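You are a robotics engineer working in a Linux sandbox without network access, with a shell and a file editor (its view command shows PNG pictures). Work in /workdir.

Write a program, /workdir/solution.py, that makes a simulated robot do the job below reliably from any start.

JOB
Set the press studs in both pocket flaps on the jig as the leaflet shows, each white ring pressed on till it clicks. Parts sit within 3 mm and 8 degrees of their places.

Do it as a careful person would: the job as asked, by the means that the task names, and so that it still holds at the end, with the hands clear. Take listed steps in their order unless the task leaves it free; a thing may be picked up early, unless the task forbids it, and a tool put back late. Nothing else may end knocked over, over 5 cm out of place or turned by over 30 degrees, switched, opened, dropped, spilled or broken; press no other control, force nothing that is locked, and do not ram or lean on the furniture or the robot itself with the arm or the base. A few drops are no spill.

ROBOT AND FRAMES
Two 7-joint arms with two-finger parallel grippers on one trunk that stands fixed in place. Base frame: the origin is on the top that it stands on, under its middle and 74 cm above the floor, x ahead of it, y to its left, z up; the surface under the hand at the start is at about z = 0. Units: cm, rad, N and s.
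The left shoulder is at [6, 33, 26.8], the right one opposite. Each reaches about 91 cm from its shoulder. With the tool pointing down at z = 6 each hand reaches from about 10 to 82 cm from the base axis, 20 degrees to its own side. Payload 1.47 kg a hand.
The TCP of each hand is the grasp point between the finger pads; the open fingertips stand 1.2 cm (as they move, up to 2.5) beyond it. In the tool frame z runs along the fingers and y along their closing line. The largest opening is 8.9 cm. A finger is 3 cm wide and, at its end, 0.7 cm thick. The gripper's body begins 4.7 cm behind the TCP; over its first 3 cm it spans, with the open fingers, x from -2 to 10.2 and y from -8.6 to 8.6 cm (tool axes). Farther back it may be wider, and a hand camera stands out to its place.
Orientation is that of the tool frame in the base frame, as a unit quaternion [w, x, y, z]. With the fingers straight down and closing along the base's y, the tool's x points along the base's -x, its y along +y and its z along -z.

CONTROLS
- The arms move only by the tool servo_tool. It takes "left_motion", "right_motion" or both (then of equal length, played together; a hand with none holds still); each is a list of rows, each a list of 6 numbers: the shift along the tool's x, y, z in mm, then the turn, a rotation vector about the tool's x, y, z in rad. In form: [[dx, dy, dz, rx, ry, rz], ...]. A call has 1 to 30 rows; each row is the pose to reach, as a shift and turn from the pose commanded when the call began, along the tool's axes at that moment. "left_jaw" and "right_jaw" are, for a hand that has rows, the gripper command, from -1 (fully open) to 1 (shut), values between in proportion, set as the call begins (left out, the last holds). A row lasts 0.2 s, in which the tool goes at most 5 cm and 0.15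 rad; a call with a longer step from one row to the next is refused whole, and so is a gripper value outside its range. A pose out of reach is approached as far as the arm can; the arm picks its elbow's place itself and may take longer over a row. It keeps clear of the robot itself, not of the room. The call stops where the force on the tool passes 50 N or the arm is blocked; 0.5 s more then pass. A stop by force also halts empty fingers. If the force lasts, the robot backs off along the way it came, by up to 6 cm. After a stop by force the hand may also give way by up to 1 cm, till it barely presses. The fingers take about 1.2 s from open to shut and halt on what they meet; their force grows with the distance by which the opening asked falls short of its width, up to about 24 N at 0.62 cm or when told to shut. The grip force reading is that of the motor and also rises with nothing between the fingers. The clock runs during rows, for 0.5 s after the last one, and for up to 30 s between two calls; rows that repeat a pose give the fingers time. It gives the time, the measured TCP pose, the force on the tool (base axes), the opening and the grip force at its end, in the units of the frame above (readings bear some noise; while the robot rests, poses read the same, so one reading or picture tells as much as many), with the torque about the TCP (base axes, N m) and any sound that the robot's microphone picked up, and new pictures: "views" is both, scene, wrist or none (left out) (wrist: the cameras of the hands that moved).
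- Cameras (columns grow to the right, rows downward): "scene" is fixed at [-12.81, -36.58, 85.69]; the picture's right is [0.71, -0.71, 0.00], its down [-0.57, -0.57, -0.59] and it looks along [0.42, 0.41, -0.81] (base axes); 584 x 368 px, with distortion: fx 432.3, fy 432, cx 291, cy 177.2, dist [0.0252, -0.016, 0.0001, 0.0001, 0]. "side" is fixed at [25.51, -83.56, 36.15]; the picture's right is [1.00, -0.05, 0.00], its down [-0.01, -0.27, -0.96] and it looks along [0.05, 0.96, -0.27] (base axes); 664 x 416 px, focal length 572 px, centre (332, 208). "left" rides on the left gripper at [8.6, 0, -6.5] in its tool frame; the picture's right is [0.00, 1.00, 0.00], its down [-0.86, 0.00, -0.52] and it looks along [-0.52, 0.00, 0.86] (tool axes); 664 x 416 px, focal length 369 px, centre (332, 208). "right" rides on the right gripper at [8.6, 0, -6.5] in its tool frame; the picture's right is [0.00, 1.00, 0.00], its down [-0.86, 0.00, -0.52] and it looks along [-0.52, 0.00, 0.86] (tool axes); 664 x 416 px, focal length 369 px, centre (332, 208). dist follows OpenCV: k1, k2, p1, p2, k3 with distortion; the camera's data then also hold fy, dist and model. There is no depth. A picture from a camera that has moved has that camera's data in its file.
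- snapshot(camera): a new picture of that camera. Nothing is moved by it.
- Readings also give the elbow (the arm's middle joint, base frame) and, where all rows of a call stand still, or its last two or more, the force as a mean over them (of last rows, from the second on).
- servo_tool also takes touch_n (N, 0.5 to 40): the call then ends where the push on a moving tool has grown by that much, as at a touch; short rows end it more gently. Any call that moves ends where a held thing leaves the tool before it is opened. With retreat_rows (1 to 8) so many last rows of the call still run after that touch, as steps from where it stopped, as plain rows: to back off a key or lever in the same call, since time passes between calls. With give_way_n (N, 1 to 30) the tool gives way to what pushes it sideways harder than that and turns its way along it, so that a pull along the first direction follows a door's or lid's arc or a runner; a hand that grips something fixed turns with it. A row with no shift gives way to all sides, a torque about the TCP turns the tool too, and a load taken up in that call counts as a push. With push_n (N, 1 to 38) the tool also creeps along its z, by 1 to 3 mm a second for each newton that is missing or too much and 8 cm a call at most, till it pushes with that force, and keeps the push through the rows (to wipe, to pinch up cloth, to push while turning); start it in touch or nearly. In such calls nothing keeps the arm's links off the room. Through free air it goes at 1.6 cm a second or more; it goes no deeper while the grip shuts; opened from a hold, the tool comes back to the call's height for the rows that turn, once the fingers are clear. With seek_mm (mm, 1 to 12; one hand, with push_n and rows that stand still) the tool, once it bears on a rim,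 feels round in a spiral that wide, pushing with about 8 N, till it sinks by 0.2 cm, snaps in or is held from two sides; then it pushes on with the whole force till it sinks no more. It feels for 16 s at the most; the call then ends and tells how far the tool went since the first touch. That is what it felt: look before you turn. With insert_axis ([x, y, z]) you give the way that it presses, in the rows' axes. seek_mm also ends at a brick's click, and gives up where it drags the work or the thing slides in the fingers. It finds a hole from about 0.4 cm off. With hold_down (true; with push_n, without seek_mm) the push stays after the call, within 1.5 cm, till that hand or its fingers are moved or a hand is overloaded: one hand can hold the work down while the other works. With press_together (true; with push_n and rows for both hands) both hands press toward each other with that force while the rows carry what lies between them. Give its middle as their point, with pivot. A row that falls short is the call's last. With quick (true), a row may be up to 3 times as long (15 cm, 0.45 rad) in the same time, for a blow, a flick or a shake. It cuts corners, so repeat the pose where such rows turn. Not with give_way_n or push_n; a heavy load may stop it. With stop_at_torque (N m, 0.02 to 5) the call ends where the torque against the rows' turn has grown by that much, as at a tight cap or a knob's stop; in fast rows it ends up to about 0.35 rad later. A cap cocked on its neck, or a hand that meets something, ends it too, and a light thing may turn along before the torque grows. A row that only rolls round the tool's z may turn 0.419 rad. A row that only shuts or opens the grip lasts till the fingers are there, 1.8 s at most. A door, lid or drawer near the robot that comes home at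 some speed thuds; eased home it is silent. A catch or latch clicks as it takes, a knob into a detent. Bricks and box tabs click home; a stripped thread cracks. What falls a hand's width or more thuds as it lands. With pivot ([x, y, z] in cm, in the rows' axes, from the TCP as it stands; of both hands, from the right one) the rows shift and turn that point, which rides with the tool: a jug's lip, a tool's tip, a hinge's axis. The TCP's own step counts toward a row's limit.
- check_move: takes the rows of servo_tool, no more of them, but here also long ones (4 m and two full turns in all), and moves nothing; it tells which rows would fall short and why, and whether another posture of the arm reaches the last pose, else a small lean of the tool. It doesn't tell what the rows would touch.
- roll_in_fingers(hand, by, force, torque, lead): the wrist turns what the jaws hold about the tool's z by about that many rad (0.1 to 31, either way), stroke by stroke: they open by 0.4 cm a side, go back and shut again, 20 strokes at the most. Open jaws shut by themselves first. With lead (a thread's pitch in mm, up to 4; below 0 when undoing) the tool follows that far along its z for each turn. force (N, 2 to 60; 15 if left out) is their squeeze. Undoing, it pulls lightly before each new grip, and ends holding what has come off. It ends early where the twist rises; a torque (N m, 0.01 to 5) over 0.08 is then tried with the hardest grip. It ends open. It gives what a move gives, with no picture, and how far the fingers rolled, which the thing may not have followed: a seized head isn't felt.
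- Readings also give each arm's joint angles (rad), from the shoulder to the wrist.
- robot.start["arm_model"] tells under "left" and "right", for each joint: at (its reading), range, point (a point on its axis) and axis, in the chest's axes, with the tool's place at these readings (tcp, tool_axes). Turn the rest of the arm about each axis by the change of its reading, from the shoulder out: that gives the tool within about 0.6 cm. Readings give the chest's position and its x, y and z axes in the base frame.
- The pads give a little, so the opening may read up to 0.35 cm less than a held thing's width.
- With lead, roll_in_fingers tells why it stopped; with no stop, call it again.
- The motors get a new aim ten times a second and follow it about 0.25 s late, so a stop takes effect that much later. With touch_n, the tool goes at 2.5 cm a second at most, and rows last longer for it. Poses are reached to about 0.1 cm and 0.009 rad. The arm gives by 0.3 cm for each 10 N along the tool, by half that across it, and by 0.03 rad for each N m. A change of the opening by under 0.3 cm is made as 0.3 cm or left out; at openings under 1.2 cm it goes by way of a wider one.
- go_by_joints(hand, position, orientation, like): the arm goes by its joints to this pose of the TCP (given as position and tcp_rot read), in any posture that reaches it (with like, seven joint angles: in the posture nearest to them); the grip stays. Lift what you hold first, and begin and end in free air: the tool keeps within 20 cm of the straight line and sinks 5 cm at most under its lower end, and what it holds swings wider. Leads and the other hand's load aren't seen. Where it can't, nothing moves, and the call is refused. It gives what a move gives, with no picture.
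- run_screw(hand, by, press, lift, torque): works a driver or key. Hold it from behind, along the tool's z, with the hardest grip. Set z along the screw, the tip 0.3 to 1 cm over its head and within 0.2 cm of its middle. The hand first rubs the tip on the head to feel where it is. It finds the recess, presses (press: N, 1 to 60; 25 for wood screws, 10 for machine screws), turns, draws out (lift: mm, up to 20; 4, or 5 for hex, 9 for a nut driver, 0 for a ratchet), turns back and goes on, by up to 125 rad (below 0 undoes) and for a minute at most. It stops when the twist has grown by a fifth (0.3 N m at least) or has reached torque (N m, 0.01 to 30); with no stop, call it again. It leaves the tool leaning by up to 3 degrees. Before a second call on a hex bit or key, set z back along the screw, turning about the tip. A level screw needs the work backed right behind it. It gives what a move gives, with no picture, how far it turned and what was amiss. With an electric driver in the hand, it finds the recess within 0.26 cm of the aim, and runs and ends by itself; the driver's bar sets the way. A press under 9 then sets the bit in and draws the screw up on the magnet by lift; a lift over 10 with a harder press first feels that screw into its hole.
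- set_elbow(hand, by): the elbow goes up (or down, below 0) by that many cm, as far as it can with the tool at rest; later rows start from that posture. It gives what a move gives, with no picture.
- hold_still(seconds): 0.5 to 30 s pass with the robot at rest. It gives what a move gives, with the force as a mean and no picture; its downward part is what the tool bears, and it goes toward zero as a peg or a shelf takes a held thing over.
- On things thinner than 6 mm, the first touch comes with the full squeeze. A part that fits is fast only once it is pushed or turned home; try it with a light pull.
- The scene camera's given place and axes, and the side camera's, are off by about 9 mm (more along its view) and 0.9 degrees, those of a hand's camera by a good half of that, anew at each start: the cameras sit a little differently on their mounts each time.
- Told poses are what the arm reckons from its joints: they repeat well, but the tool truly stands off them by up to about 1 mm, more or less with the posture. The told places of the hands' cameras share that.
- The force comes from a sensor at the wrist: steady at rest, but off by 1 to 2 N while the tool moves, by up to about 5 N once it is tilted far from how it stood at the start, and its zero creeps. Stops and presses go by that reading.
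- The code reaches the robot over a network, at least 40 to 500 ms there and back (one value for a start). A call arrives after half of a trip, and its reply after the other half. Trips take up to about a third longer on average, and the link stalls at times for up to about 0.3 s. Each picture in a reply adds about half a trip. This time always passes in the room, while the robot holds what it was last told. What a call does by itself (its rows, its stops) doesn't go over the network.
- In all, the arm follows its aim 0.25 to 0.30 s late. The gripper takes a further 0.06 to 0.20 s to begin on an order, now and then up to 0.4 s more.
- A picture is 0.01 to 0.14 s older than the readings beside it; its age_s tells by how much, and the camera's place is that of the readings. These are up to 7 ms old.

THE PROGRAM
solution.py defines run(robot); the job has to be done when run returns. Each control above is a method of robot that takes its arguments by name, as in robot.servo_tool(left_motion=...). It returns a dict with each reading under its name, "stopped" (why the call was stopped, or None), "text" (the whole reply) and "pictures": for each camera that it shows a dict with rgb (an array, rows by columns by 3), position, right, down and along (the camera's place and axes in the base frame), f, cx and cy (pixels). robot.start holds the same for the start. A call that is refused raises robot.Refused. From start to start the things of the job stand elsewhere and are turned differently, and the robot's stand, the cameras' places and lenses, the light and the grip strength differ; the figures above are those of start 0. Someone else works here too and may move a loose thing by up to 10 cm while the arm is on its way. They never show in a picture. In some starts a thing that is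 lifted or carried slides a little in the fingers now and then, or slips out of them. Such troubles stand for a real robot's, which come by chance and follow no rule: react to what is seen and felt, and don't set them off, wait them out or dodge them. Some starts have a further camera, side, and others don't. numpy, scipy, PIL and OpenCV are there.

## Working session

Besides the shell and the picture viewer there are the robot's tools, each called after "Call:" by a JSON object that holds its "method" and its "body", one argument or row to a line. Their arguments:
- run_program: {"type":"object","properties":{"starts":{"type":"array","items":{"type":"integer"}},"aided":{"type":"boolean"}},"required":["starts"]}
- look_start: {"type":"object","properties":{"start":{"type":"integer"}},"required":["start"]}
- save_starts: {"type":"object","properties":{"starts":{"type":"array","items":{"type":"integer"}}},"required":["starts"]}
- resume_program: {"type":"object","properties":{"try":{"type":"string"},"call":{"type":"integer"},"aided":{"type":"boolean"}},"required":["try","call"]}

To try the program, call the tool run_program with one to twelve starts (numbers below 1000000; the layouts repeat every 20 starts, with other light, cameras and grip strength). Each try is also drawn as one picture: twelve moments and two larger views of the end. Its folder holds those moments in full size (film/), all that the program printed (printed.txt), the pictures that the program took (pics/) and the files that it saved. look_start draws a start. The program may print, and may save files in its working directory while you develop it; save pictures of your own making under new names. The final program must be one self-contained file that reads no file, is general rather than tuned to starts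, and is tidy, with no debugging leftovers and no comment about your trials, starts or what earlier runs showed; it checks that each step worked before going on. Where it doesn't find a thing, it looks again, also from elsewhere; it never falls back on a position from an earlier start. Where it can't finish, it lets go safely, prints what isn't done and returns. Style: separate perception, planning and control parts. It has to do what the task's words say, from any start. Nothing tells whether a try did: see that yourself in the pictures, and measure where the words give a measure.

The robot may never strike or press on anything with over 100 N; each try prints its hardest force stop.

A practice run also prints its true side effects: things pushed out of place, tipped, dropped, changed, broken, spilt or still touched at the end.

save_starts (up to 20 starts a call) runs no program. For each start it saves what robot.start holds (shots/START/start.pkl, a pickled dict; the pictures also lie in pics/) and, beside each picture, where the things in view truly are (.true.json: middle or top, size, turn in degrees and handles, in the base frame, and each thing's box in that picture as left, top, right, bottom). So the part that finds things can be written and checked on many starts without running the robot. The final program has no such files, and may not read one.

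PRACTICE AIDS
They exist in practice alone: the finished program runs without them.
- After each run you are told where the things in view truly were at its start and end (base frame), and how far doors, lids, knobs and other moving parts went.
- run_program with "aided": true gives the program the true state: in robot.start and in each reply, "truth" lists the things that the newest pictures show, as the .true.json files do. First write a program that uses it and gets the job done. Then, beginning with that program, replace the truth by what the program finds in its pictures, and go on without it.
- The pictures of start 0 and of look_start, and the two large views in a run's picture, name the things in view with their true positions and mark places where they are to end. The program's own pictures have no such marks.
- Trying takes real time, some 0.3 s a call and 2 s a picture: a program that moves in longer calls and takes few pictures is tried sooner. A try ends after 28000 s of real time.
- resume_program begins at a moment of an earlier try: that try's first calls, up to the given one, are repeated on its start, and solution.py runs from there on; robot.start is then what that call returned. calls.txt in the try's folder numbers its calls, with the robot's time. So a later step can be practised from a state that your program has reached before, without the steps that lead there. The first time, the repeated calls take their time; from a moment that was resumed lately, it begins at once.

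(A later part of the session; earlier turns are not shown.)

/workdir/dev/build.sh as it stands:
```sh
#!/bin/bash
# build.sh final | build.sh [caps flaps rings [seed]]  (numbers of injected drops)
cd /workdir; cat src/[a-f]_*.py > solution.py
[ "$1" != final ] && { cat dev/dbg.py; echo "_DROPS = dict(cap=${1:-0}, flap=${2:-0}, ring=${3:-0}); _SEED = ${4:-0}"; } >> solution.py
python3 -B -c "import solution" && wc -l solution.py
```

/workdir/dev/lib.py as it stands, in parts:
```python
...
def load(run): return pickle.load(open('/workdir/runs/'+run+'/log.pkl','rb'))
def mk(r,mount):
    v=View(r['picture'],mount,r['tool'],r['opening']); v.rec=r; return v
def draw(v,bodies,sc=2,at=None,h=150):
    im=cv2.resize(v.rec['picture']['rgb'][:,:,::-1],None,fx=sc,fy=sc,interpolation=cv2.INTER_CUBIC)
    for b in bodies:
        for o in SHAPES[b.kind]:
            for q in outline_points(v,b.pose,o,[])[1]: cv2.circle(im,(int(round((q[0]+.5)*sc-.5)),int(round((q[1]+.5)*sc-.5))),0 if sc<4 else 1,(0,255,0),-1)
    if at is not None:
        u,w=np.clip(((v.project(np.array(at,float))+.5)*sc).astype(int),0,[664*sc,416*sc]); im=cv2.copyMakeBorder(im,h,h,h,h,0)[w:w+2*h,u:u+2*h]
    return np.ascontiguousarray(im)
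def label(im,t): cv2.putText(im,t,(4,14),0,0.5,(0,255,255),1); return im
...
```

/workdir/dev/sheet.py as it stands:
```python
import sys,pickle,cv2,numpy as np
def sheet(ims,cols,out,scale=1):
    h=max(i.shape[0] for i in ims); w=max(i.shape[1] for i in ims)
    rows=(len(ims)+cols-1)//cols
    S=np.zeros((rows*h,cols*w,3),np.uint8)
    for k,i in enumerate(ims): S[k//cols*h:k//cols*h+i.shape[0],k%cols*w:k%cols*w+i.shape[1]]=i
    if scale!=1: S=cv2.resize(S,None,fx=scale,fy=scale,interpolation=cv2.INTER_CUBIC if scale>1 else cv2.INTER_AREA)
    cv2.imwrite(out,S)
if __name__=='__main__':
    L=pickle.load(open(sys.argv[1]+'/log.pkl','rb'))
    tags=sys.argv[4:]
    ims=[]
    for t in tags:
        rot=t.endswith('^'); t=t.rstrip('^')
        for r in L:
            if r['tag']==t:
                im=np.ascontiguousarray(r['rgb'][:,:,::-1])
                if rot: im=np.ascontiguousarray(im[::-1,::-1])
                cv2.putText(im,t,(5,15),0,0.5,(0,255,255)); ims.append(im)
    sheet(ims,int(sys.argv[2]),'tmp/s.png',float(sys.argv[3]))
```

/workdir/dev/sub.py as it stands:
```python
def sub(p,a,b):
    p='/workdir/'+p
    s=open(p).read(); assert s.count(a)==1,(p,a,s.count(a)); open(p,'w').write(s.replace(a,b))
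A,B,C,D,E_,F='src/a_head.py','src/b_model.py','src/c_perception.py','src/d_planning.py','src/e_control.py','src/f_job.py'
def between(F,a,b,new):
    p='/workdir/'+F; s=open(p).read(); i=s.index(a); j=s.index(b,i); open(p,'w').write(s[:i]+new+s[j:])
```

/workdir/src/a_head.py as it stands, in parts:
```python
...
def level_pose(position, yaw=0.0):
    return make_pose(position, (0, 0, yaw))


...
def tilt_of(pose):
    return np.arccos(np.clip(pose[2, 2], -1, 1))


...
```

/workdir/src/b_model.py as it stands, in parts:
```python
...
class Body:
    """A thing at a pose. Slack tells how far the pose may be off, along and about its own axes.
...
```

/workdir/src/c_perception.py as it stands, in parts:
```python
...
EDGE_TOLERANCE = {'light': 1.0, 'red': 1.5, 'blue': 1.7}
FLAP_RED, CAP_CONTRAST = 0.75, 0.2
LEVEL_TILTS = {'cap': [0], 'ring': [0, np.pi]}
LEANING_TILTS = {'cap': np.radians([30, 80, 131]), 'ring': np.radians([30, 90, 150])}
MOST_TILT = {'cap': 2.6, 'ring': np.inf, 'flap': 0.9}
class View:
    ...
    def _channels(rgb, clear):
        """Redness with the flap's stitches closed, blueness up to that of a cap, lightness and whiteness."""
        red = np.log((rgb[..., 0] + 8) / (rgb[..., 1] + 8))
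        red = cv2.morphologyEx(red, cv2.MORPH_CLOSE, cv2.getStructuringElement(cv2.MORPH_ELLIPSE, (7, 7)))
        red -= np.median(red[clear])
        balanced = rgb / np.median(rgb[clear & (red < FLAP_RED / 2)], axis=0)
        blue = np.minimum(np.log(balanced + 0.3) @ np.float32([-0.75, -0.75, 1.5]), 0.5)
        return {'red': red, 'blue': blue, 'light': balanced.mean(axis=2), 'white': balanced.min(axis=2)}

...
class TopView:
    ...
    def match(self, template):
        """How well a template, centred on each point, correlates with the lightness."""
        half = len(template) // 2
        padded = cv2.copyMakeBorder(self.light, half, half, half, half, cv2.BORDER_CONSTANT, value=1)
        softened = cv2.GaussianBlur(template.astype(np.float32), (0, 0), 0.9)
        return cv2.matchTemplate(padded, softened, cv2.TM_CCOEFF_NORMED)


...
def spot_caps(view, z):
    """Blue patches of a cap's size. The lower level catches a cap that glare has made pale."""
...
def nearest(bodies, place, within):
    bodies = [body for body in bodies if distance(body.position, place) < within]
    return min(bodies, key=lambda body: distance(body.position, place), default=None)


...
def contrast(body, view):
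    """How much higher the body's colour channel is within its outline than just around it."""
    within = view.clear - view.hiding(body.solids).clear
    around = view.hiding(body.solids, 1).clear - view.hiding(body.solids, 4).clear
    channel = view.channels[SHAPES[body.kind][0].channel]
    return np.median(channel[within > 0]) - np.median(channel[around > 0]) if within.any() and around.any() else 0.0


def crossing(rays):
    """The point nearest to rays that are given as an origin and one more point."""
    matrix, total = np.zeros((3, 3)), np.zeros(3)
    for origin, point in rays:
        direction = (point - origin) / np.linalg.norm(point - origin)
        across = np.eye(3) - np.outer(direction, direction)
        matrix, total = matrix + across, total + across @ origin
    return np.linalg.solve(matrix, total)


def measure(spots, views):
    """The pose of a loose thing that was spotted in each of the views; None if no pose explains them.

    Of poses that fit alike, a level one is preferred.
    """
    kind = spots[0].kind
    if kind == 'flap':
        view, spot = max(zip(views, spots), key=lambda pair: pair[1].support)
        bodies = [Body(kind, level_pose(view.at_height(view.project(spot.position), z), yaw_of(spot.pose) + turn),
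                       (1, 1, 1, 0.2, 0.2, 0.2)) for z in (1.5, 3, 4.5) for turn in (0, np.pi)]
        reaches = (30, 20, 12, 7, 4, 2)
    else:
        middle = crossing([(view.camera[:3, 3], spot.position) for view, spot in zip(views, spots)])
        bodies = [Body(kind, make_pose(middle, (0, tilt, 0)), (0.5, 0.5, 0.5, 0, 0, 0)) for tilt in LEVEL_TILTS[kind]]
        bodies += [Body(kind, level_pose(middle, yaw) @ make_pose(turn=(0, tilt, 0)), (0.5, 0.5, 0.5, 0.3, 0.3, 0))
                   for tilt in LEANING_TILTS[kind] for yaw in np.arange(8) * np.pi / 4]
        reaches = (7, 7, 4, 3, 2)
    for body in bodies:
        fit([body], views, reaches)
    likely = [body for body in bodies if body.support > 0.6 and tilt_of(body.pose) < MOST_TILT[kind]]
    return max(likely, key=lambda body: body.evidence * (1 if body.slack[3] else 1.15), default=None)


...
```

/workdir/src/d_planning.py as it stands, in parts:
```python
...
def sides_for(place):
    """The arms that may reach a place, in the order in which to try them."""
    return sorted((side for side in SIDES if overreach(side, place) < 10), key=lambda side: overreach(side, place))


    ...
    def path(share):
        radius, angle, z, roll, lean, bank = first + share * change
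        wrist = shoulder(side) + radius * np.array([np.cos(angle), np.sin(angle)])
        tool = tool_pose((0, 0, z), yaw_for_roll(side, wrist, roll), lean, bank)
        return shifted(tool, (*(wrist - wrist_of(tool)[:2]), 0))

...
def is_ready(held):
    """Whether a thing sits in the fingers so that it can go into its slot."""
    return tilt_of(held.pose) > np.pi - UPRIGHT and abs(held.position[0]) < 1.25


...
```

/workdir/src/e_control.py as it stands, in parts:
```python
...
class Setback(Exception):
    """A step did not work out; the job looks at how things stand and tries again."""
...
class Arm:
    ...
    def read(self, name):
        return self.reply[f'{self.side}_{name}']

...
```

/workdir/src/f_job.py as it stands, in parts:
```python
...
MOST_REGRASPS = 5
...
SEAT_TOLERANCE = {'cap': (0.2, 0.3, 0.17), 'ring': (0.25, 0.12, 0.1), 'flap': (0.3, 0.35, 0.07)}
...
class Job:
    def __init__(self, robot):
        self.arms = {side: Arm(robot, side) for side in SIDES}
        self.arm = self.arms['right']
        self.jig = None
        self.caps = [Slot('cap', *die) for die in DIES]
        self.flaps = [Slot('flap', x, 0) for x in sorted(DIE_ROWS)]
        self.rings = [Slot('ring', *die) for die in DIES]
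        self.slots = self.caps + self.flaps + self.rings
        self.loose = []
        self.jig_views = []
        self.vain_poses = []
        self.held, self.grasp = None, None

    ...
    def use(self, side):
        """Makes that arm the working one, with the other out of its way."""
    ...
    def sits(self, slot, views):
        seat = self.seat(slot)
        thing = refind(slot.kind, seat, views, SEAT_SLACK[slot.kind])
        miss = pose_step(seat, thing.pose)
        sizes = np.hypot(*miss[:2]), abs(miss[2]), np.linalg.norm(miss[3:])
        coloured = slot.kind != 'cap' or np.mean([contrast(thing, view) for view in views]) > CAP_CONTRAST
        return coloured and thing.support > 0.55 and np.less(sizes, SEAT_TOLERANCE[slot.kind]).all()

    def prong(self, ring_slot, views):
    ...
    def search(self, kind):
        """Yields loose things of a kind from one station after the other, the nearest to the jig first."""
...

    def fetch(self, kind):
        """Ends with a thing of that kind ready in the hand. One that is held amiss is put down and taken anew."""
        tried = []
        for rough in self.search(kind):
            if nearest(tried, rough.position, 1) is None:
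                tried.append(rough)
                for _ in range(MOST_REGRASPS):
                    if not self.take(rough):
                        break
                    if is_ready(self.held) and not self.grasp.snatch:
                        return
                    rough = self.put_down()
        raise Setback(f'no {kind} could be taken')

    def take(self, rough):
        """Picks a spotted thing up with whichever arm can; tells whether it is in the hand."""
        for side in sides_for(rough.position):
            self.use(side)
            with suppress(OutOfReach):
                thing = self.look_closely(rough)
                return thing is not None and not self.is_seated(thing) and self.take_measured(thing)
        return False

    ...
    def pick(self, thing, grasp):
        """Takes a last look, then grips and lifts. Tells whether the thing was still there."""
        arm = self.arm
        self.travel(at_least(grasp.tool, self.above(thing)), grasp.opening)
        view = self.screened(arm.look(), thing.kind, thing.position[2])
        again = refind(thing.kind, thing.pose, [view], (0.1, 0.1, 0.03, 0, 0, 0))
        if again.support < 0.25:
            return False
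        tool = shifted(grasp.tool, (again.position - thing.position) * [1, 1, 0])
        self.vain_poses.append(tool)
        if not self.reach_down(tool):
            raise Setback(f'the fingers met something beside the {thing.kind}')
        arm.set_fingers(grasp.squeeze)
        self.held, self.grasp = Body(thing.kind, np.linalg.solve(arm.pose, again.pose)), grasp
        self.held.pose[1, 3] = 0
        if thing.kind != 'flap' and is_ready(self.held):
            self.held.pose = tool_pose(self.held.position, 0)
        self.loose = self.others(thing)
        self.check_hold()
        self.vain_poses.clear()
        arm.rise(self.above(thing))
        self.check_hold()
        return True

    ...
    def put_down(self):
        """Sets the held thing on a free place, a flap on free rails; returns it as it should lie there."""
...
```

```bash
cd /workdir; head -120 runs/037_start109/trace.txt | cut -c1-230
```

```text
  0     0 inspect_jig 
  0     0  find_jig 
  1     2   go_by_joints left [37.98, 27.05, 50.0] F [0.0, 0.2, 0.0] w 8.89 0.1 el [1.31, 34.4, 56.21] [ 0.2 -0.3 -0.   1.6 -0.   1.9 -1.9] None 
  2     5   go_by_joints right [40.83, -6.09, 25.97] F [0.8, 0.0, -0.1] w 8.89 0.2 el [17.09, -31.39, 54.42] [-0.2  0.2  0.7  1.7  0.2  1.6 -2.4] None 
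  5     8   refind [v0] <jig [ 31.   -10.12   0.  ] yaw -1 tilt 0.0 sup 0.73> step [-0.29  0.02  0.    0.    0.   -0.01]
  5     8   -> [ 31.   -10.12   0.  ] y-1 l0
  8    14  go_by_joints right [30.96, -10.16, 15.94] F [0.0, 0.1, 0.0] w 1.56 0.0 el [3.0, -37.4, 56.1] [ 0.9 -0.4 -0.1  2.6 -0.1  0.9 -2.2] None 
 17    29  fit [v1 v2 v3 v4 v5] [<jig [31.23 -9.52  0.  ] yaw -0 tilt 0.0 sup 0.99>]
 17    29  fit [v1 v2 v3 v4 v5] [<jig [31.23 -9.51  0.  ] yaw -0 tilt 0.0 sup 0.92>]
 17    29  refind [v1 v2 v3 v4 v5] <cap [26.06 -6.34  3.38] yaw -0 tilt 1.8 sup 0.50> step [ 0.03 -0.04 -0.17  0.02 -0.02 -0.  ]
 17    29  refind [v1 v2 v3 v4 v5] <cap [ 26.12 -12.6    3.41] yaw 0 tilt 8.4 sup 0.53> step [ 0.1   0.11 -0.14 -0.11  0.1   0.  ]
 17    29  refind [v1 v2 v3 v4 v5] <cap [34.4  -6.32  3.47] yaw -0 tilt 2.9 sup 0.59> step [-0.03  0.   -0.08  0.04 -0.03 -0.  ]
 17    29  refind [v1 v2 v3 v4 v5] <cap [ 34.4  -12.7    3.43] yaw -0 tilt 3.6 sup 0.50> step [-0.02  0.02 -0.12  0.06  0.   -0.  ]
 17    29  state ---------- jig [31.23 -9.51  0.  ] y-0 l0 mount [ 0.38  0.09  0.11  0.43  0.89 -1.04]
 17    29 work_on the far left cap
 17    29  fetch cap
 21    39   spot_loose v6 -> [<cap [44.5  -2.32  1.15] yaw -0 tilt 0.0 sup 0.00> <flap [42.22  9.55  2.4 ] yaw -0 tilt 0.0 sup 0.83> <flap [ 42.22 -28.45   2.4 ] yaw -6 tilt 0.0 sup 0.68> <ring [ 25.62 -30.98   1.89] yaw -0 tilt 0
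 21    39   take <cap [44.5  -2.32  1.15] yaw -0 tilt 0.0 sup 0.00>
 21    39    use right
 21    39    look_closely <cap [44.5  -2.32  1.15] yaw -0 tilt 0.0 sup 0.00>
 27    48     -> <cap [44.54 -2.35  1.06] yaw -0 tilt 0.0 sup 1.00>
 28    48    pick <cap [44.54 -2.35  1.06] yaw -0 tilt 0.0 sup 1.00> <grasp [44.85 -3.2   3.81] y-70 l-0 open 1.6 cost 0.0>
 30    51     refind [v9] <cap [44.55 -2.35  1.06] yaw -0 tilt 0.0 sup 1.00> step [ 0.01 -0.    0.    0.    0.    0.  ]
 32    58     servo_tool right [44.94, -3.17, 3.86] F [-0.2, 0.3, 0.5] w 0.47 25.9 el [17.51, -22.6, 52.21]  None 
 33    60     -> True
 33    60     grip [0.89 0.   2.8 ] axis [ 0.  0. -1.]
 33    60    -> True
 33    60  carry_over the far left cap -0.19
 35    64   refind [v10] <cap [34.42 -6.33  6.14] yaw -11 tilt 0.4 sup 1.00> step [ 0.   -0.01  0.02  0.   -0.   -0.  ]
 35    64   -> v10
 35    64   grip [ 0.89 -0.01  2.78] axis [ 0. -0. -1.]
 35    64  lower_to [35.31 -6.48  6.33] y-11 l-0 0.80 0.40
 37    70   servo_tool right [35.32, -6.49, 6.27] F [0.1, 0.3, 0.5] w 0.47 26.1 el [11.31, -28.32, 55.72]  stopped in row 11 (right hand): the force on the tool changed by as much as was asked; the commanded pose now  
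 37    70   -> -0.06
 37    70  let_go 
 38    71   servo_tool right [35.31, -6.49, 6.26] F [0.0, 0.1, 0.2] w 1.4 0.1 el [11.31, -28.32, 55.72]  None 
 39    73 inspect_jig 
 44    80  fit [v11 v12] [<jig [31.21 -9.5   0.  ] yaw -0 tilt 0.0 sup 0.90>]
 44    80  refind [v11 v12] <cap [26.04 -6.27  3.54] yaw -0 tilt 0.9 sup 0.49> step [ 0.02  0.02 -0.01  0.   -0.01 -0.  ]
 44    80  refind [v11 v12] <cap [ 26.01 -12.63   3.48] yaw -0 tilt 3.1 sup 0.54> step [-0.    0.05 -0.07  0.05 -0.01 -0.  ]
 44    80  refind [v11 v12] <cap [34.38 -6.31  3.56] yaw -0 tilt 1.1 sup 1.00> step [-0.04 -0.    0.01 -0.02 -0.    0.  ]
 44    80  refind [v11 v12] <cap [ 34.35 -12.61   3.54] yaw -0 tilt 3.3 sup 0.42> step [-0.06  0.09 -0.01  0.06 -0.    0.  ]
 44    80  state c--------- jig [31.21 -9.5   0.  ] y-0 l0 mount [ 0.38  0.09  0.11  0.43  0.89 -1.04]
 44    80 work_on the far right cap
 44    80  fetch cap
 47    85   spot_loose v13 -> [<cap [ 26.05 -12.7    3.75] yaw -0 tilt 0.0 sup 0.00> <flap [42.3   9.73  2.4 ] yaw -0 tilt 0.0 sup 0.82> <flap [ 42.3  -28.27   2.4 ] yaw -6 tilt 0.0 sup 0.71> <ring [ 25.61 -30.96   1.89] yaw -0 ti
 47    85   take <cap [ 26.05 -12.7    3.75] yaw -0 tilt 0.0 sup 0.00>
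 47    85    use right
 47    85    look_closely <cap [ 26.05 -12.7    3.75] yaw -0 tilt 0.0 sup 0.00>
 59   106     -> <cap [ 26.07 -12.62   3.28] yaw 45 tilt 26.4 sup 0.70>
 60   106    pick <cap [ 26.07 -12.62   3.28] yaw 45 tilt 26.4 sup 0.70> <SNATCH [ 26.34 -12.36   6.42] y-160 l-0 open 1.3 cost 25.9>
 62   110     refind [v18] <cap [ 26.09 -12.64   3.28] yaw 45 tilt 26.4 sup 0.86> step [-0.   -0.03 -0.    0.    0.   -0.  ]
 64   116     servo_tool right [26.34, -12.39, 6.43] F [-0.1, 0.1, 0.5] w 0.0 23.4 el [-0.8, -30.6, 55.7]  None 
 64   116     !! pick Setback('the cap is not in the fingers')
 64   116    !! take Setback('the cap is not in the fingers')
 64   116   !! fetch Setback('the cap is not in the fingers')
 64   116  !! work_on Setback('the cap is not in the fingers')
 64   116 let_go 
 65   118  servo_tool right [26.34, -12.39, 6.43] F [-0.2, 0.0, 0.5] w 1.4 0.1 el [-0.8, -30.6, 55.7]  None 
 66   120 inspect_jig 
 71   130  fit [v19 v20] [<jig [31.22 -9.5   0.  ] yaw -0 tilt 0.0 sup 0.92>]
 71   130  refind [v19 v20] <cap [26.07 -6.26  3.56] yaw -0 tilt 1.2 sup 0.50> step [ 0.05  0.02  0.01  0.02 -0.01 -0.  ]
 71   130  refind [v19 v20] <cap [ 25.99 -12.64   3.47] yaw -0 tilt 3.8 sup 0.48> step [-0.01  0.05 -0.08  0.06 -0.03 -0.  ]
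 71   130  refind [v19 v20] <cap [34.39 -6.31  3.55] yaw -0 tilt 0.6 sup 1.00> step [-0.04 -0.01 -0.   -0.01 -0.01  0.  ]
 71   130  refind [v19 v20] <cap [ 34.34 -12.61   3.51] yaw -0 tilt 3.3 sup 0.45> step [-0.06  0.09 -0.04  0.06  0.   -0.  ]
 71   130  state c--------- jig [31.22 -9.5   0.  ] y-0 l0 mount [ 0.38  0.09  0.11  0.43  0.89 -1.04]
 71   130 work_on the far right cap
 71   130  fetch cap
 74   134   spot_loose v21 -> [<cap [ 26.07 -12.65   3.75] yaw -0 tilt 0.0 sup 0.00> <flap [42.26  9.75  2.4 ] yaw -0 tilt 0.0 sup 0.81> <flap [ 42.26 -28.25   2.4 ] yaw -6 tilt 0.0 sup 0.71> <ring [ 25.67 -30.94   1.89] yaw -0 ti
 74   134   take <cap [ 26.07 -12.65   3.75] yaw -0 tilt 0.0 sup 0.00>
 74   134    use right
 74   134    look_closely <cap [ 26.07 -12.65   3.75] yaw -0 tilt 0.0 sup 0.00>
 86   155     -> <cap [ 26.08 -12.59   3.3 ] yaw 86 tilt 21.5 sup 0.69>
 87   155    pick <cap [ 26.08 -12.59   3.3 ] yaw 86 tilt 21.5 sup 0.69> <SNATCH [ 26.23 -12.32   6.28] y-180 l-0 open 1.3 cost 22.8>
 89   160     refind [v26] <cap [ 26.12 -12.66   3.32] yaw 86 tilt 21.5 sup 0.62> step [-0.07 -0.04 -0.   -0.   -0.    0.  ]
 91   166     servo_tool right [26.31, -12.42, 6.27] F [0.0, 0.3, 0.4] w 0.0 22.4 el [-3.71, -27.6, 54.43]  None 
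 91   166     !! pick Setback('the cap is not in the fingers')
 91   166    !! take Setback('the cap is not in the fingers')
 91   166   !! fetch Setback('the cap is not in the fingers')
 91   166  !! work_on Setback('the cap is not in the fingers')
 91   166 let_go 
 92   168  servo_tool right [26.31, -12.42, 6.27] F [-0.1, 0.4, 0.3] w 1.4 0.2 el [-3.71, -27.6, 54.43]  None 
 93   169 inspect_jig 
 98   180  fit [v27 v28] [<jig [31.23 -9.5   0.  ] yaw -0 tilt 0.0 sup 0.92>]
 98   180  refind [v27 v28] <cap [26.08 -6.25  3.55] yaw -0 tilt 0.8 sup 0.43> step [ 0.05  0.04 -0.    0.   -0.01 -0.  ]
 98   180  refind [v27 v28] <cap [ 26.01 -12.66   3.46] yaw -0 tilt 3.4 sup 0.50> step [-0.01  0.03 -0.09  0.05 -0.02  0.  ]
 98   180  refind [v27 v28] <cap [34.4  -6.31  3.53] yaw -0 tilt 0.7 sup 1.00> step [-0.03 -0.   -0.02 -0.01 -0.01 -0.  ]
 98   180  refind [v27 v28] <cap [ 34.36 -12.6    3.52] yaw -0 tilt 2.5 sup 0.39> step [-0.06  0.11 -0.03  0.04 -0.   -0.  ]
 98   180  state c--------- jig [31.23 -9.5   0.  ] y-0 l0 mount [ 0.38  0.09  0.11  0.43  0.89 -1.04]
 98   180 work_on the far right cap
 98   180  fetch cap
101   185   spot_loose v29 -> [<cap [ 26.21 -12.67   3.75] yaw -0 tilt 0.0 sup 0.00> <flap [42.09  9.62  2.4 ] yaw -0 tilt 0.0 sup 0.80> <flap [ 42.42 -28.38   2.4 ] yaw -6 tilt 0.0 sup 0.71> <ring [ 31.64 -30.99   1.89] yaw -0 ti
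101   185   take <cap [ 26.21 -12.67   3.75] yaw -0 tilt 0.0 sup 0.00>
101   185    use right
101   185    look_closely <cap [ 26.21 -12.67   3.75] yaw -0 tilt 0.0 sup 0.00>
113   206     -> <cap [ 26.08 -12.65   3.25] yaw 44 tilt 24.7 sup 0.65>
114   206    pick <cap [ 26.08 -12.65   3.25] yaw 44 tilt 24.7 sup 0.65> <SNATCH [ 26.34 -12.41   6.2 ] y-140 l-0 open 1.3 cost 22.9>
116   210     refind [v34] <cap [ 26.06 -12.62   3.25] yaw 44 tilt 24.7 sup 0.77> step [ 0.    0.03  0.   -0.    0.   -0.  ]
118   216     servo_tool right [26.32, -12.41, 6.21] F [-0.4, 0.5, 0.6] w 0.0 22.5 el [-3.8, -27.3, 54.31]  None 
118   216     !! pick Setback('the cap is not in the fingers')
118   216    !! take Setback('the cap is not in the fingers')
118   216   !! fetch Setback('the cap is not in the fingers')
118   216  !! work_on Setback('the cap is not in the fingers')
118   216 let_go 
119   218  servo_tool right [26.32, -12.4, 6.21] F [-0.3, 0.5, 0.5] w 1.4 0.0 el [-3.8, -27.3, 54.31]  None 
120   220 inspect_jig 
123   226  go_by_joints right [31.63, -10.98, 15.01] F [-0.2, 0.6, 0.6] w 1.68 0.1 el [3.01, -36.89, 56.21] [ 0.8 -0.3 -0.1  2.6 -0.   0.9 -1.1] None 
126   231  fit [v35 v36] [<jig [31.23 -9.49  0.  ] yaw -0 tilt 0.0 sup 0.90>]
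126   231  refind [v35 v36] <cap [26.07 -6.25  3.55] yaw -0 tilt 1.1 sup 0.56> step [ 0.03  0.04  0.    0.01 -0.02  0.  ]
126   231  refind [v35 v36] <cap [ 26.01 -12.64   3.47] yaw -0 tilt 3.7 sup 0.51> step [-0.01  0.04 -0.08  0.06 -0.03  0.  ]
126   231  refind [v35 v36] <cap [34.39 -6.3   3.56] yaw -0 tilt 0.4 sup 1.00> step [-0.04 -0.01  0.01 -0.   -0.01  0.  ]
126   231  refind [v35 v36] <cap [ 34.35 -12.6    3.51] yaw -0 tilt 2.6 sup 0.41> step [-0.07  0.1  -0.04  0.04  0.    0.  ]
126   231  state c--------- jig [31.23 -9.49  0.  ] y-0 l0 mount [ 0.38  0.09  0.11  0.43  0.89 -1.04]
126   231 work_on the far right cap
126   231  fetch cap
129   235   spot_loose v37 -> [<flap [42.3   9.77  2.4 ] yaw -0 tilt 0.0 sup 0.82> <flap [ 42.3  -28.23   2.4 ] yaw -6 tilt 0.0 sup 0.73> <ring [ 25.62 -30.92   1.89] yaw -0 tilt 0.0 sup 0.00> <ring [ 31.6  -30.92   1.89] yaw -0 t
132   240   spot_loose v38 -> [<cap [ 16.46 -14.99   0.25] yaw -0 tilt 0.0 sup 0.00> <cap [19.44 17.01  0.25] yaw -0 tilt 0.0 sup 0.00> <flap [42.48  9.21  2.4 ] yaw 6 tilt 0.0 sup 0.80> <ring [ 25.65 -31.     1.89] yaw -0 tilt 0.
132   240   take <cap [ 16.46 -14.99   0.25] yaw -0 tilt 0.0 sup 0.00>
132   240    use right
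132   240    look_closely <cap [ 16.46 -14.99   0.25] yaw -0 tilt 0.0 sup 0.00>
```

```bash
cd /workdir/dev; cat > t34.py <<'E'
from lib import *
L=load('037_start109')['views']; ims=[]
for i in (13,14,15,16,17,18):
    v=mk(L[i],L[i]['mount']); im=label(draw(v,[],1),'v%d'%i)
    b=cv2.cvtColor(np.clip(v.channels['blue']*400+50,0,255).astype(np.uint8),cv2.COLOR_GRAY2BGR)
    if i in (13,14,16): ims+= [im,b]
cv2.imwrite('/workdir/tmp/s.png',np.vstack([np.hstack(ims[k:k+2]) for k in range(0,len(ims),2)]))
E
python t34.py
```

```text
(no output)
```

View /workdir/tmp/s.png

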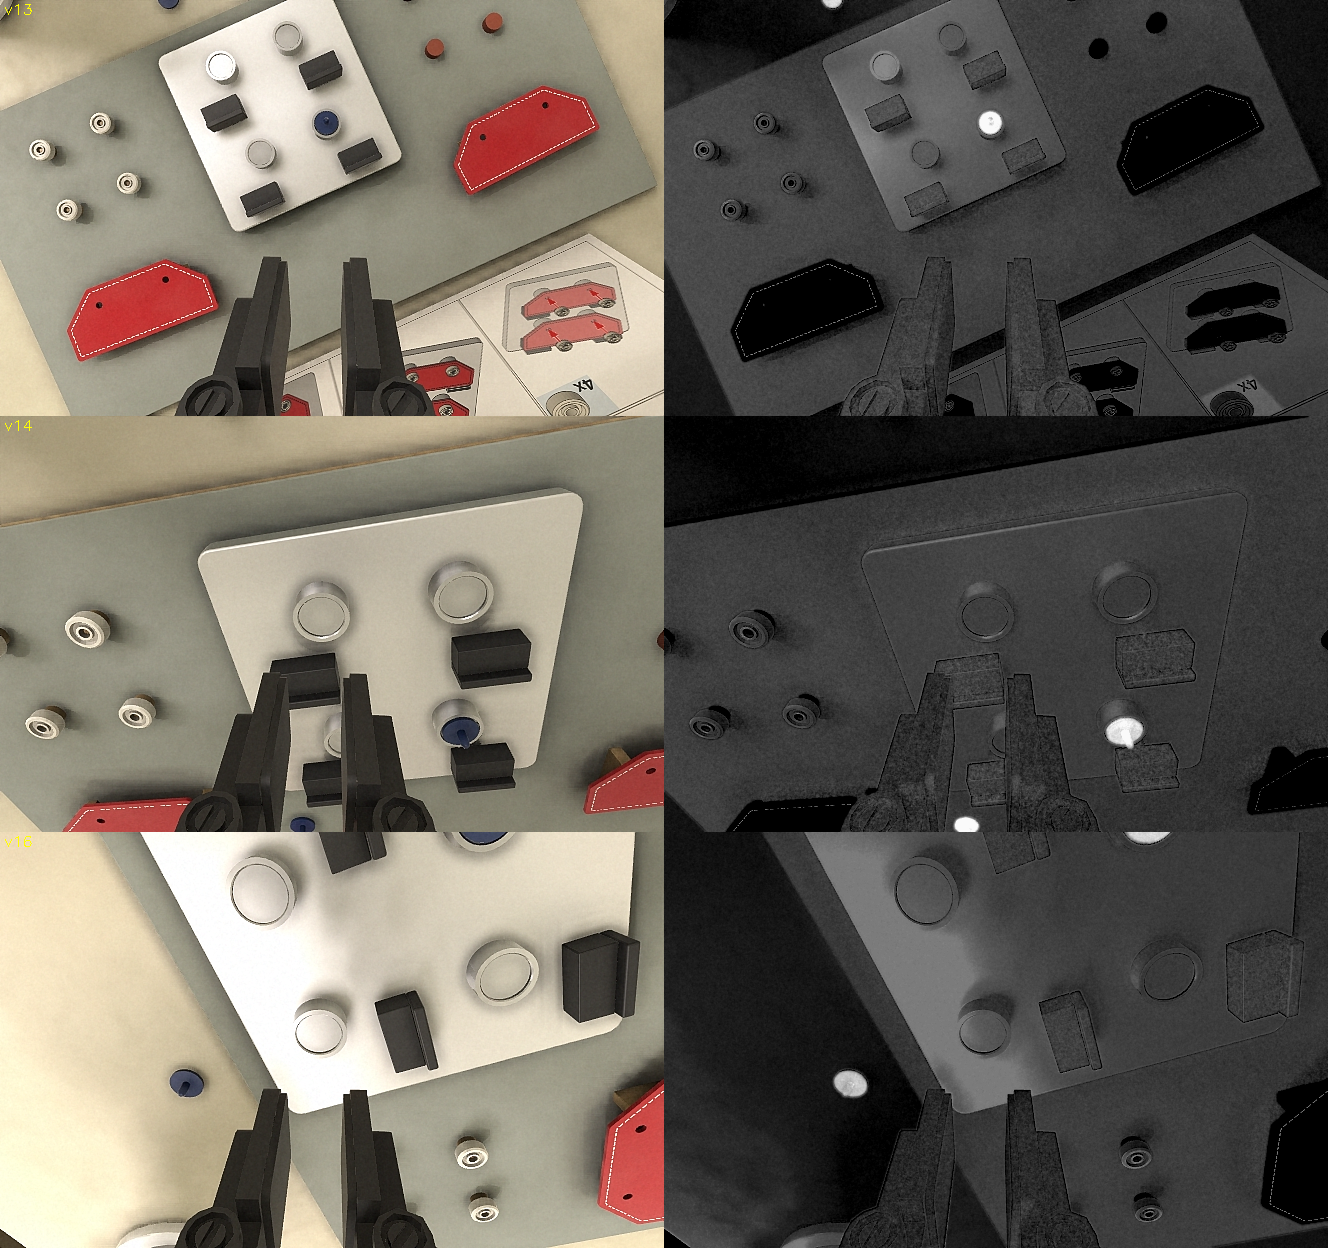

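```bash
cd /workdir/dev; cat > t35.py <<'E'
from lib import *
L=load('037_start109')['views']
v=mk(L[16],L[16]['mount']); rgb=L[16]['picture']['rgb'][20:250,200:420].reshape(-1,3); b=v.channels['blue'][20:250,200:420].ravel()
for lo in (150,180,200,220,230,240,245,250,254):
    m=(rgb[:,0]>=lo)&(rgb[:,0]<lo+5); print(lo,m.sum(),np.median(rgb[m],0),np.median(b[m]).round(3))
# contrast of measured caps in logs
import re,os
R=[]
for d in sorted(glob.glob('/workdir/runs/0[23]*_start*')):
    if not os.path.exists(d+'/log.pkl'): continue
    T=open(d+'/trace.txt').read().split('\n'); L=None
    for i,l in enumerate(T):
        m=re.match(r'\s*(\d+)\s+\d+\s+look_closely <cap',l)
        if not m: continue
        c0=int(m[1]); j=i+1
        while j<len(T) and not re.match(r'\s*\d+\s+\d+\s+(-> <cap|!!|pick|take|spot_loose|inspect|drag|use|->)',T[j]): j+=1
        r=re.match(r'\s*(\d+)\s+\d+\s+-> <cap \[(.*?)\] yaw (\S+) tilt (\S+) sup (\S+)>',T[j]) if j<len(T) else None
        if not r: continue
        L=L or load(os.path.basename(d))['views']
        V=[mk(x,x['mount']) for x in L if c0<x['call']<=int(r[1]) and x['tag']=='look_closely']
        p=np.array(r[2].split(),float); tilt=float(r[4])
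        if not V: continue
        if tilt>1:
            th=measure([nearest(spot_caps(v,p[2]),p,2.5) or Body('cap',level_pose(p)) for v in V],V)
            if th is None: continue
        else: th=Body('cap',level_pose(p))
        c=[contrast(th,v) for v in V]; R.append((np.mean(c),os.path.basename(d),c0,p,tilt,float(r[5]),np.round(c,2)))
R.sort(key=lambda r:r[0]); print(len(R))
for r in R[:24]: print('%.2f'%r[0],*r[1:])
E
time python t35.py
```

```text
150 564 [152. 146. 129.] 0.008
180 691 [182. 173. 157.] 0.028
200 3057 [202. 193. 175.] 0.033
220 989 [222. 213. 199.] 0.076
230 898 [232. 222. 210.] 0.082
240 1067 [242. 233. 219.] 0.086
245 1107 [247. 238. 225.] 0.092
250 7132 [253. 253. 253.] 0.181
254 13616 [255. 255. 255.] 0.184
285
0.22 022_start22 406 [33.23 -5.36  2.58] 5.6 0.81 [0.09 0.35]
0.24 022_start27 185 [24.26  5.45  3.27] 93.9 0.9 [0.31 0.33 0.16 0.14]
0.26 022_start22 323 [24.87  6.34  2.53] 6.4 0.8 [0.07 0.32 0.4 ]
0.27 022_start22 520 [35.53  8.14  2.54] 0.0 0.75 [0.1  0.43]
0.29 021_start24 422 [32.13 -1.19  3.06] 126.4 0.88 [0.36 0.36 0.26 0.17]
0.29 021_start24 397 [31.31 -2.34  3.05] 127.4 0.89 [0.35 0.32 0.29 0.21]
0.29 021_start24 468 [32.53 -2.08  3.01] 126.5 0.79 [0.36 0.35 0.27 0.19]
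0.30 035_start60 189 [19.41 22.81  1.15] 0.0 1.0 [0.44 0.17]
0.31 021_start24 259 [28.16 -1.96  3.09] 128.0 0.83 [0.43 0.38 0.23 0.18]
0.31 021_start24 120 [41.13  0.66  1.17] 0.0 0.89 [0.29 0.32]
0.31 022_start27 371 [43.35 -7.73  1.11] 0.0 1.0 [0.22 0.4 ]
0.31 022_start22 232 [29.87  0.14  3.06] 128.4 0.89 [0.39 0.38 0.28 0.2 ]
0.32 022_start22 364 [36.    7.11  2.59] 0.0 0.79 [0.07 0.42 0.47]
0.32 021_start24 372 [27.93 -3.14  3.04] 126.0 0.85 [0.39 0.39 0.27 0.22]
0.32 022_start22 130 [32.79 -1.2   3.04] 122.5 0.84 [0.4  0.39 0.28 0.21]
0.32 022_start27 104 [34.89 -1.12  3.16] 62.9 0.99 [0.32 0.43 0.32 0.23]
0.33 024_start40 130 [19.34 22.84  1.14] 0.0 1.0 [0.46 0.19]
0.33 021_start24 326 [29.14 -3.02  3.04] 125.7 0.87 [0.44 0.42 0.27 0.2 ]
0.34 022_start22 287 [ 48.3  -16.71   1.17] 0.0 1.0 [0.42 0.25]
0.34 035_start59 33 [25.06 12.22  1.22] 0.0 1.0 [0.19 0.48]
0.34 035_start57 152 [49.52  3.82  1.16] 0.0 1.0 [0.48 0.2 ]
0.34 022_start27 295 [43.76 -7.92  1.16] 0.0 1.0 [0.21 0.48]
0.35 022_start22 481 [ 48.18 -15.16   1.2 ] 0.0 1.0 [0.45 0.25]
0.35 022_start32 532 [28.87 -6.59  3.1 ] 132.1 0.93 [0.43 0.34 0.26 0.37]
real	0m48.612s
user	0m46.112s
sys	0m2.552s
```

```bash
cd /workdir/dev; python - <<'E'
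from sub import *
sub(C,'''        """Redness with the flap's stitches closed, blueness up to that of a cap, lightness and whiteness."""
''','''        """Redness with the flap's stitches closed, blueness up to a cap's and none in glare, lightness, whiteness."""
''')
sub(C,'''np.float32([-0.75, -0.75, 1.5]), 0.5)
''','''np.float32([-0.75, -0.75, 1.5]), 0.5) * (rgb[..., 0] < 250)
''')
E
cat > t36.py <<'E'
from lib import *
import os
R=[]
for d in sorted(glob.glob('/workdir/runs/0[23][2-9]_start*')+glob.glob('/workdir/runs/030_start*')):
    if not os.path.exists(d+'/log.pkl') or 'go_by_joints' not in open(d+'/calls.txt').readline(): continue
    L=load(os.path.basename(d))['views']
    if len(L)<6 or 'bodies' not in L[5]: continue
    V=[mk(x,x['mount']) for x in L[1:6]]
    for kind,pose,sup in L[5]['bodies']:
        if kind=='cap': c=[contrast(Body('cap',pose),v) for v in V]; R.append((max(c),os.path.basename(d),np.round(c,2)))
R.sort(key=lambda r:-r[0]); print(len(R))
for r in R[:8]: print(r)
L=load('037_start109')['views']
for i in (13,21,29): print([b.position for b in spot_caps(mk(L[i],L[i]['mount']),1.15)])
E
time python t36.py
```

```text
160
(np.float32(0.17092633), '037_start109', array([ 0.  , -0.  ,  0.07,  0.17,  0.  ], dtype=float32))
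(np.float32(0.16178401), '030_start49', array([-0.  ,  0.02,  0.05,  0.16,  0.  ], dtype=float32))
(np.float32(0.15638196), '024_start49', array([-0.  ,  0.01,  0.04,  0.16,  0.  ], dtype=float32))
(np.float32(0.0941591), '030_start49', array([-0.01,  0.  ,  0.04,  0.  ,  0.09]))
(np.float32(0.09381296), '024_start49', array([-0.01,  0.  ,  0.04,  0.  ,  0.09]))
(np.float32(0.09287323), '024_start42', array([0.  , 0.  , 0.05, 0.09, 0.01]))
(np.float32(0.08969977), '035_start53', array([0.01, 0.  , 0.09, 0.  , 0.  ]))
(np.float32(0.08571494), '035_start57', array([0.01, 0.  , 0.09, 0.  , 0.  ]))
[array([33.817, -6.093,  1.15 ])]
[array([33.85 , -6.079,  1.15 ])]
[array([33.816, -6.088,  1.15 ])]
real	0m5.997s
user	0m5.201s
sys	0m0.797s
```

```bash
cd /workdir/dev; cat > t37.py <<'E'
from lib import *
import os
R=[]
for d in sorted(glob.glob('/workdir/runs/024_start*')+glob.glob('/workdir/runs/03[057]_start*')):
    if not os.path.exists(d+'/log.pkl'): continue
    L=load(os.path.basename(d))['views']
    for i in range(7,len(L)):
        if L[i]['tag']=='inspect_jig' and 'bodies' in L[i]:
            V=None
            for kind,pose,sup in L[i]['bodies']:
                if kind=='cap' and sup>0.45:
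                    V=V or [mk(x,x['mount']) for x in L[i-1:i+1]]
                    c=[contrast(Body('cap',pose),v) for v in V]; R.append((max(c),np.mean(c),sup))
R=np.array(R); print(len(R)); print(np.histogram(R[:,0],np.arange(-0.05,0.61,0.05))); print(R[(R[:,0]>0.12)&(R[:,0]<0.33)])
E
time python t37.py
```

```text
441
(array([  8,  27,   0,   0,   0,   0,   0,   1,   0,  14, 219, 172,   0]), array([-0.05,  0.  ,  0.05,  0.1 ,  0.15,  0.2 ,  0.25,  0.3 ,  0.35,  0.4 ,  0.45,  0.5 ,  0.55,  0.6 ]))
[]
real	0m8.221s
user	0m8.004s
sys	0m0.395s
```

```bash
cd /workdir/dev; python - <<'E'
from sub import *
sub(C,'FLAP_RED, CAP_CONTRAST = 0.75, 0.2\n','FLAP_RED, CAP_CONTRAST = 0.75, 0.25\n')
sub(C,'''def crossing(rays):''','''def has_colour(body, views):
    """A cap has to be bluer than its surroundings, since its outline alone also fits an empty die."""
    return body.kind != 'cap' or any(contrast(body, view) > CAP_CONTRAST for view in views)


def crossing(rays):''')
sub(C,'''    likely = [body for body in bodies if body.support > 0.6 and tilt_of(body.pose) < MOST_TILT[kind]]
''','''    likely = [body for body in bodies
              if body.support > 0.6 and tilt_of(body.pose) < MOST_TILT[kind] and has_colour(body, views)]
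''')
sub(F,'''        coloured = slot.kind != 'cap' or np.mean([contrast(thing, view) for view in views]) > CAP_CONTRAST
        return coloured and thing.support > 0.55 and np.less(sizes, SEAT_TOLERANCE[slot.kind]).all()
''','''        return thing.support > 0.55 and np.less(sizes, SEAT_TOLERANCE[slot.kind]).all() and has_colour(thing, views)
''')
sub(F,'''        self.vain_poses = []
''','''        self.vain_spots, self.vain_poses = [], []
''')
between(F,'    def fetch(self, kind):','    def take(self, rough):','''    def candidates(self, kind):
        """Yields each spotted thing of a kind once; those that could not be gripped before come last."""
        tried = []
        for put_off in (list(self.vain_spots), []):
            for rough in self.search(kind):
                if nearest(tried + put_off, rough.position, 1) is None:
                    tried.append(rough)
                    yield rough

    def fetch(self, kind):
        """Ends with a thing of that kind ready in the hand. One that is held amiss is put down and taken anew."""
        for rough in self.candidates(kind):
            for _ in range(MOST_REGRASPS):
                if not self.take(rough):
                    break
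                if is_ready(self.held) and not self.grasp.snatch:
                    return
                rough = self.put_down()
        raise Setback(f'no {kind} could be taken')

''')
sub(F,'''        for side in sides_for(rough.position):
            self.use(side)
''','''        self.vain_spots.append(rough)
        for side in sides_for(rough.position):
            self.use(side)
''')
sub(F,'''        self.vain_poses.clear()
''','''        self.vain_spots.pop()
        self.vain_poses.clear()
''')
E
cd ..; dev/build.sh; cat dev/ok.py; cat dev/marg.py; cat dev/rep.py
```

```text
1660 solution.py
# summary of runs: python3 dev/ok.py PREFIX
import sys,glob,re,collections
for d in sorted(glob.glob('/workdir/runs/%s*'%sys.argv[1]),key=lambda d:(d.split('/')[-1][:3],int(d.split('start')[-1].split('_')[0]))):
    try: T=open(d+'/trace.txt').read().splitlines()
    except: continue
    ev=[]
    for l in T:
        w=l.split()
        if len(w)>3 and w[2]=='!!' and w[3] in('work_on','inspect_jig'): ev.append(w[0]+':'+re.sub(r"stopped in row \d+ \(\w+ hand\): ",'',l.split('Setback(')[-1])[1:30].rstrip("')"))
        if 'TILTED' in l: ev.append(' '.join(w[:1]+w[3:]))
        if 'REFUSED' in l or 'Traceback' in l: ev.append(l[:80])
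    c=collections.Counter(l.split()[2] for l in T if len(l.split())>2)
    print(d.split('/')[-1],T[-1].split()[:2],'work',c['work_on'],'look',c['look_closely'],'pick',c['pick'],'put',c['put_down'],'joint',c['go_by_joints'],'tip',c['press_with_fingertips'],*ev,sep=' ')
# lowest supports by context: marg.py PREFIX
import sys,glob,re,collections
for d in sorted(glob.glob('/workdir/runs/%s*'%sys.argv[1])):
    T=open(d+'/trace.txt').read().splitlines(); R=collections.defaultdict(list); ctx=''
    for l in T:
        w=l.split()
        if len(w)<3: continue
        if w[2] in('inspect_jig','pick','carry_over','look_closely','work_on','fetch'): ctx=w[2][:4]
        m=re.search(r'<(\w+) .*?sup ([\d.]+)>',l)
        if m and w[2] in('refind','fit') or m and w[2]=='->' and ctx=='look':
            s=float(m[2]); k=ctx+'.'+m[1]
            if ctx=='work' or (k in('insp.cap','insp.flap') and s<0.55): R['no.'+m[1]].append(-s)
            else: R[k].append(s)
    print(d.split('/')[-1],' '.join('%s %.2f'%(k,abs(min(x))) for k,x in R.items() if (min(x)<0.8 if k[:2]!='no' else min(x)<-0.35)))
# show work_on rounds that brought no progress although no setback was raised
import sys,glob,re
for d in sorted(glob.glob('/workdir/runs/%s*'%sys.argv[1])):
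    T=open(d+'/trace.txt').read().splitlines(); S=[i for i,l in enumerate(T) if ' state ' in l]
    for a,b in zip(S,S[1:]):
        n=[len(T[i].split()[3].replace('-','')) for i in (a,b)]
        if n[1]<=n[0] and not any('!! work_on' in l for l in T[a:b]):
            print('==',d[14:],T[a].split()[3],T[b].split()[3])
            for l in T[a:b]:
                if re.search('work_on|pick <|grip|refind|lower_to|servo_tool|   -> -?\d',l): print(re.sub(r' +',' ',re.sub(r' el \[.*?\]|stopped in row .*',' ',l))[:150])
```

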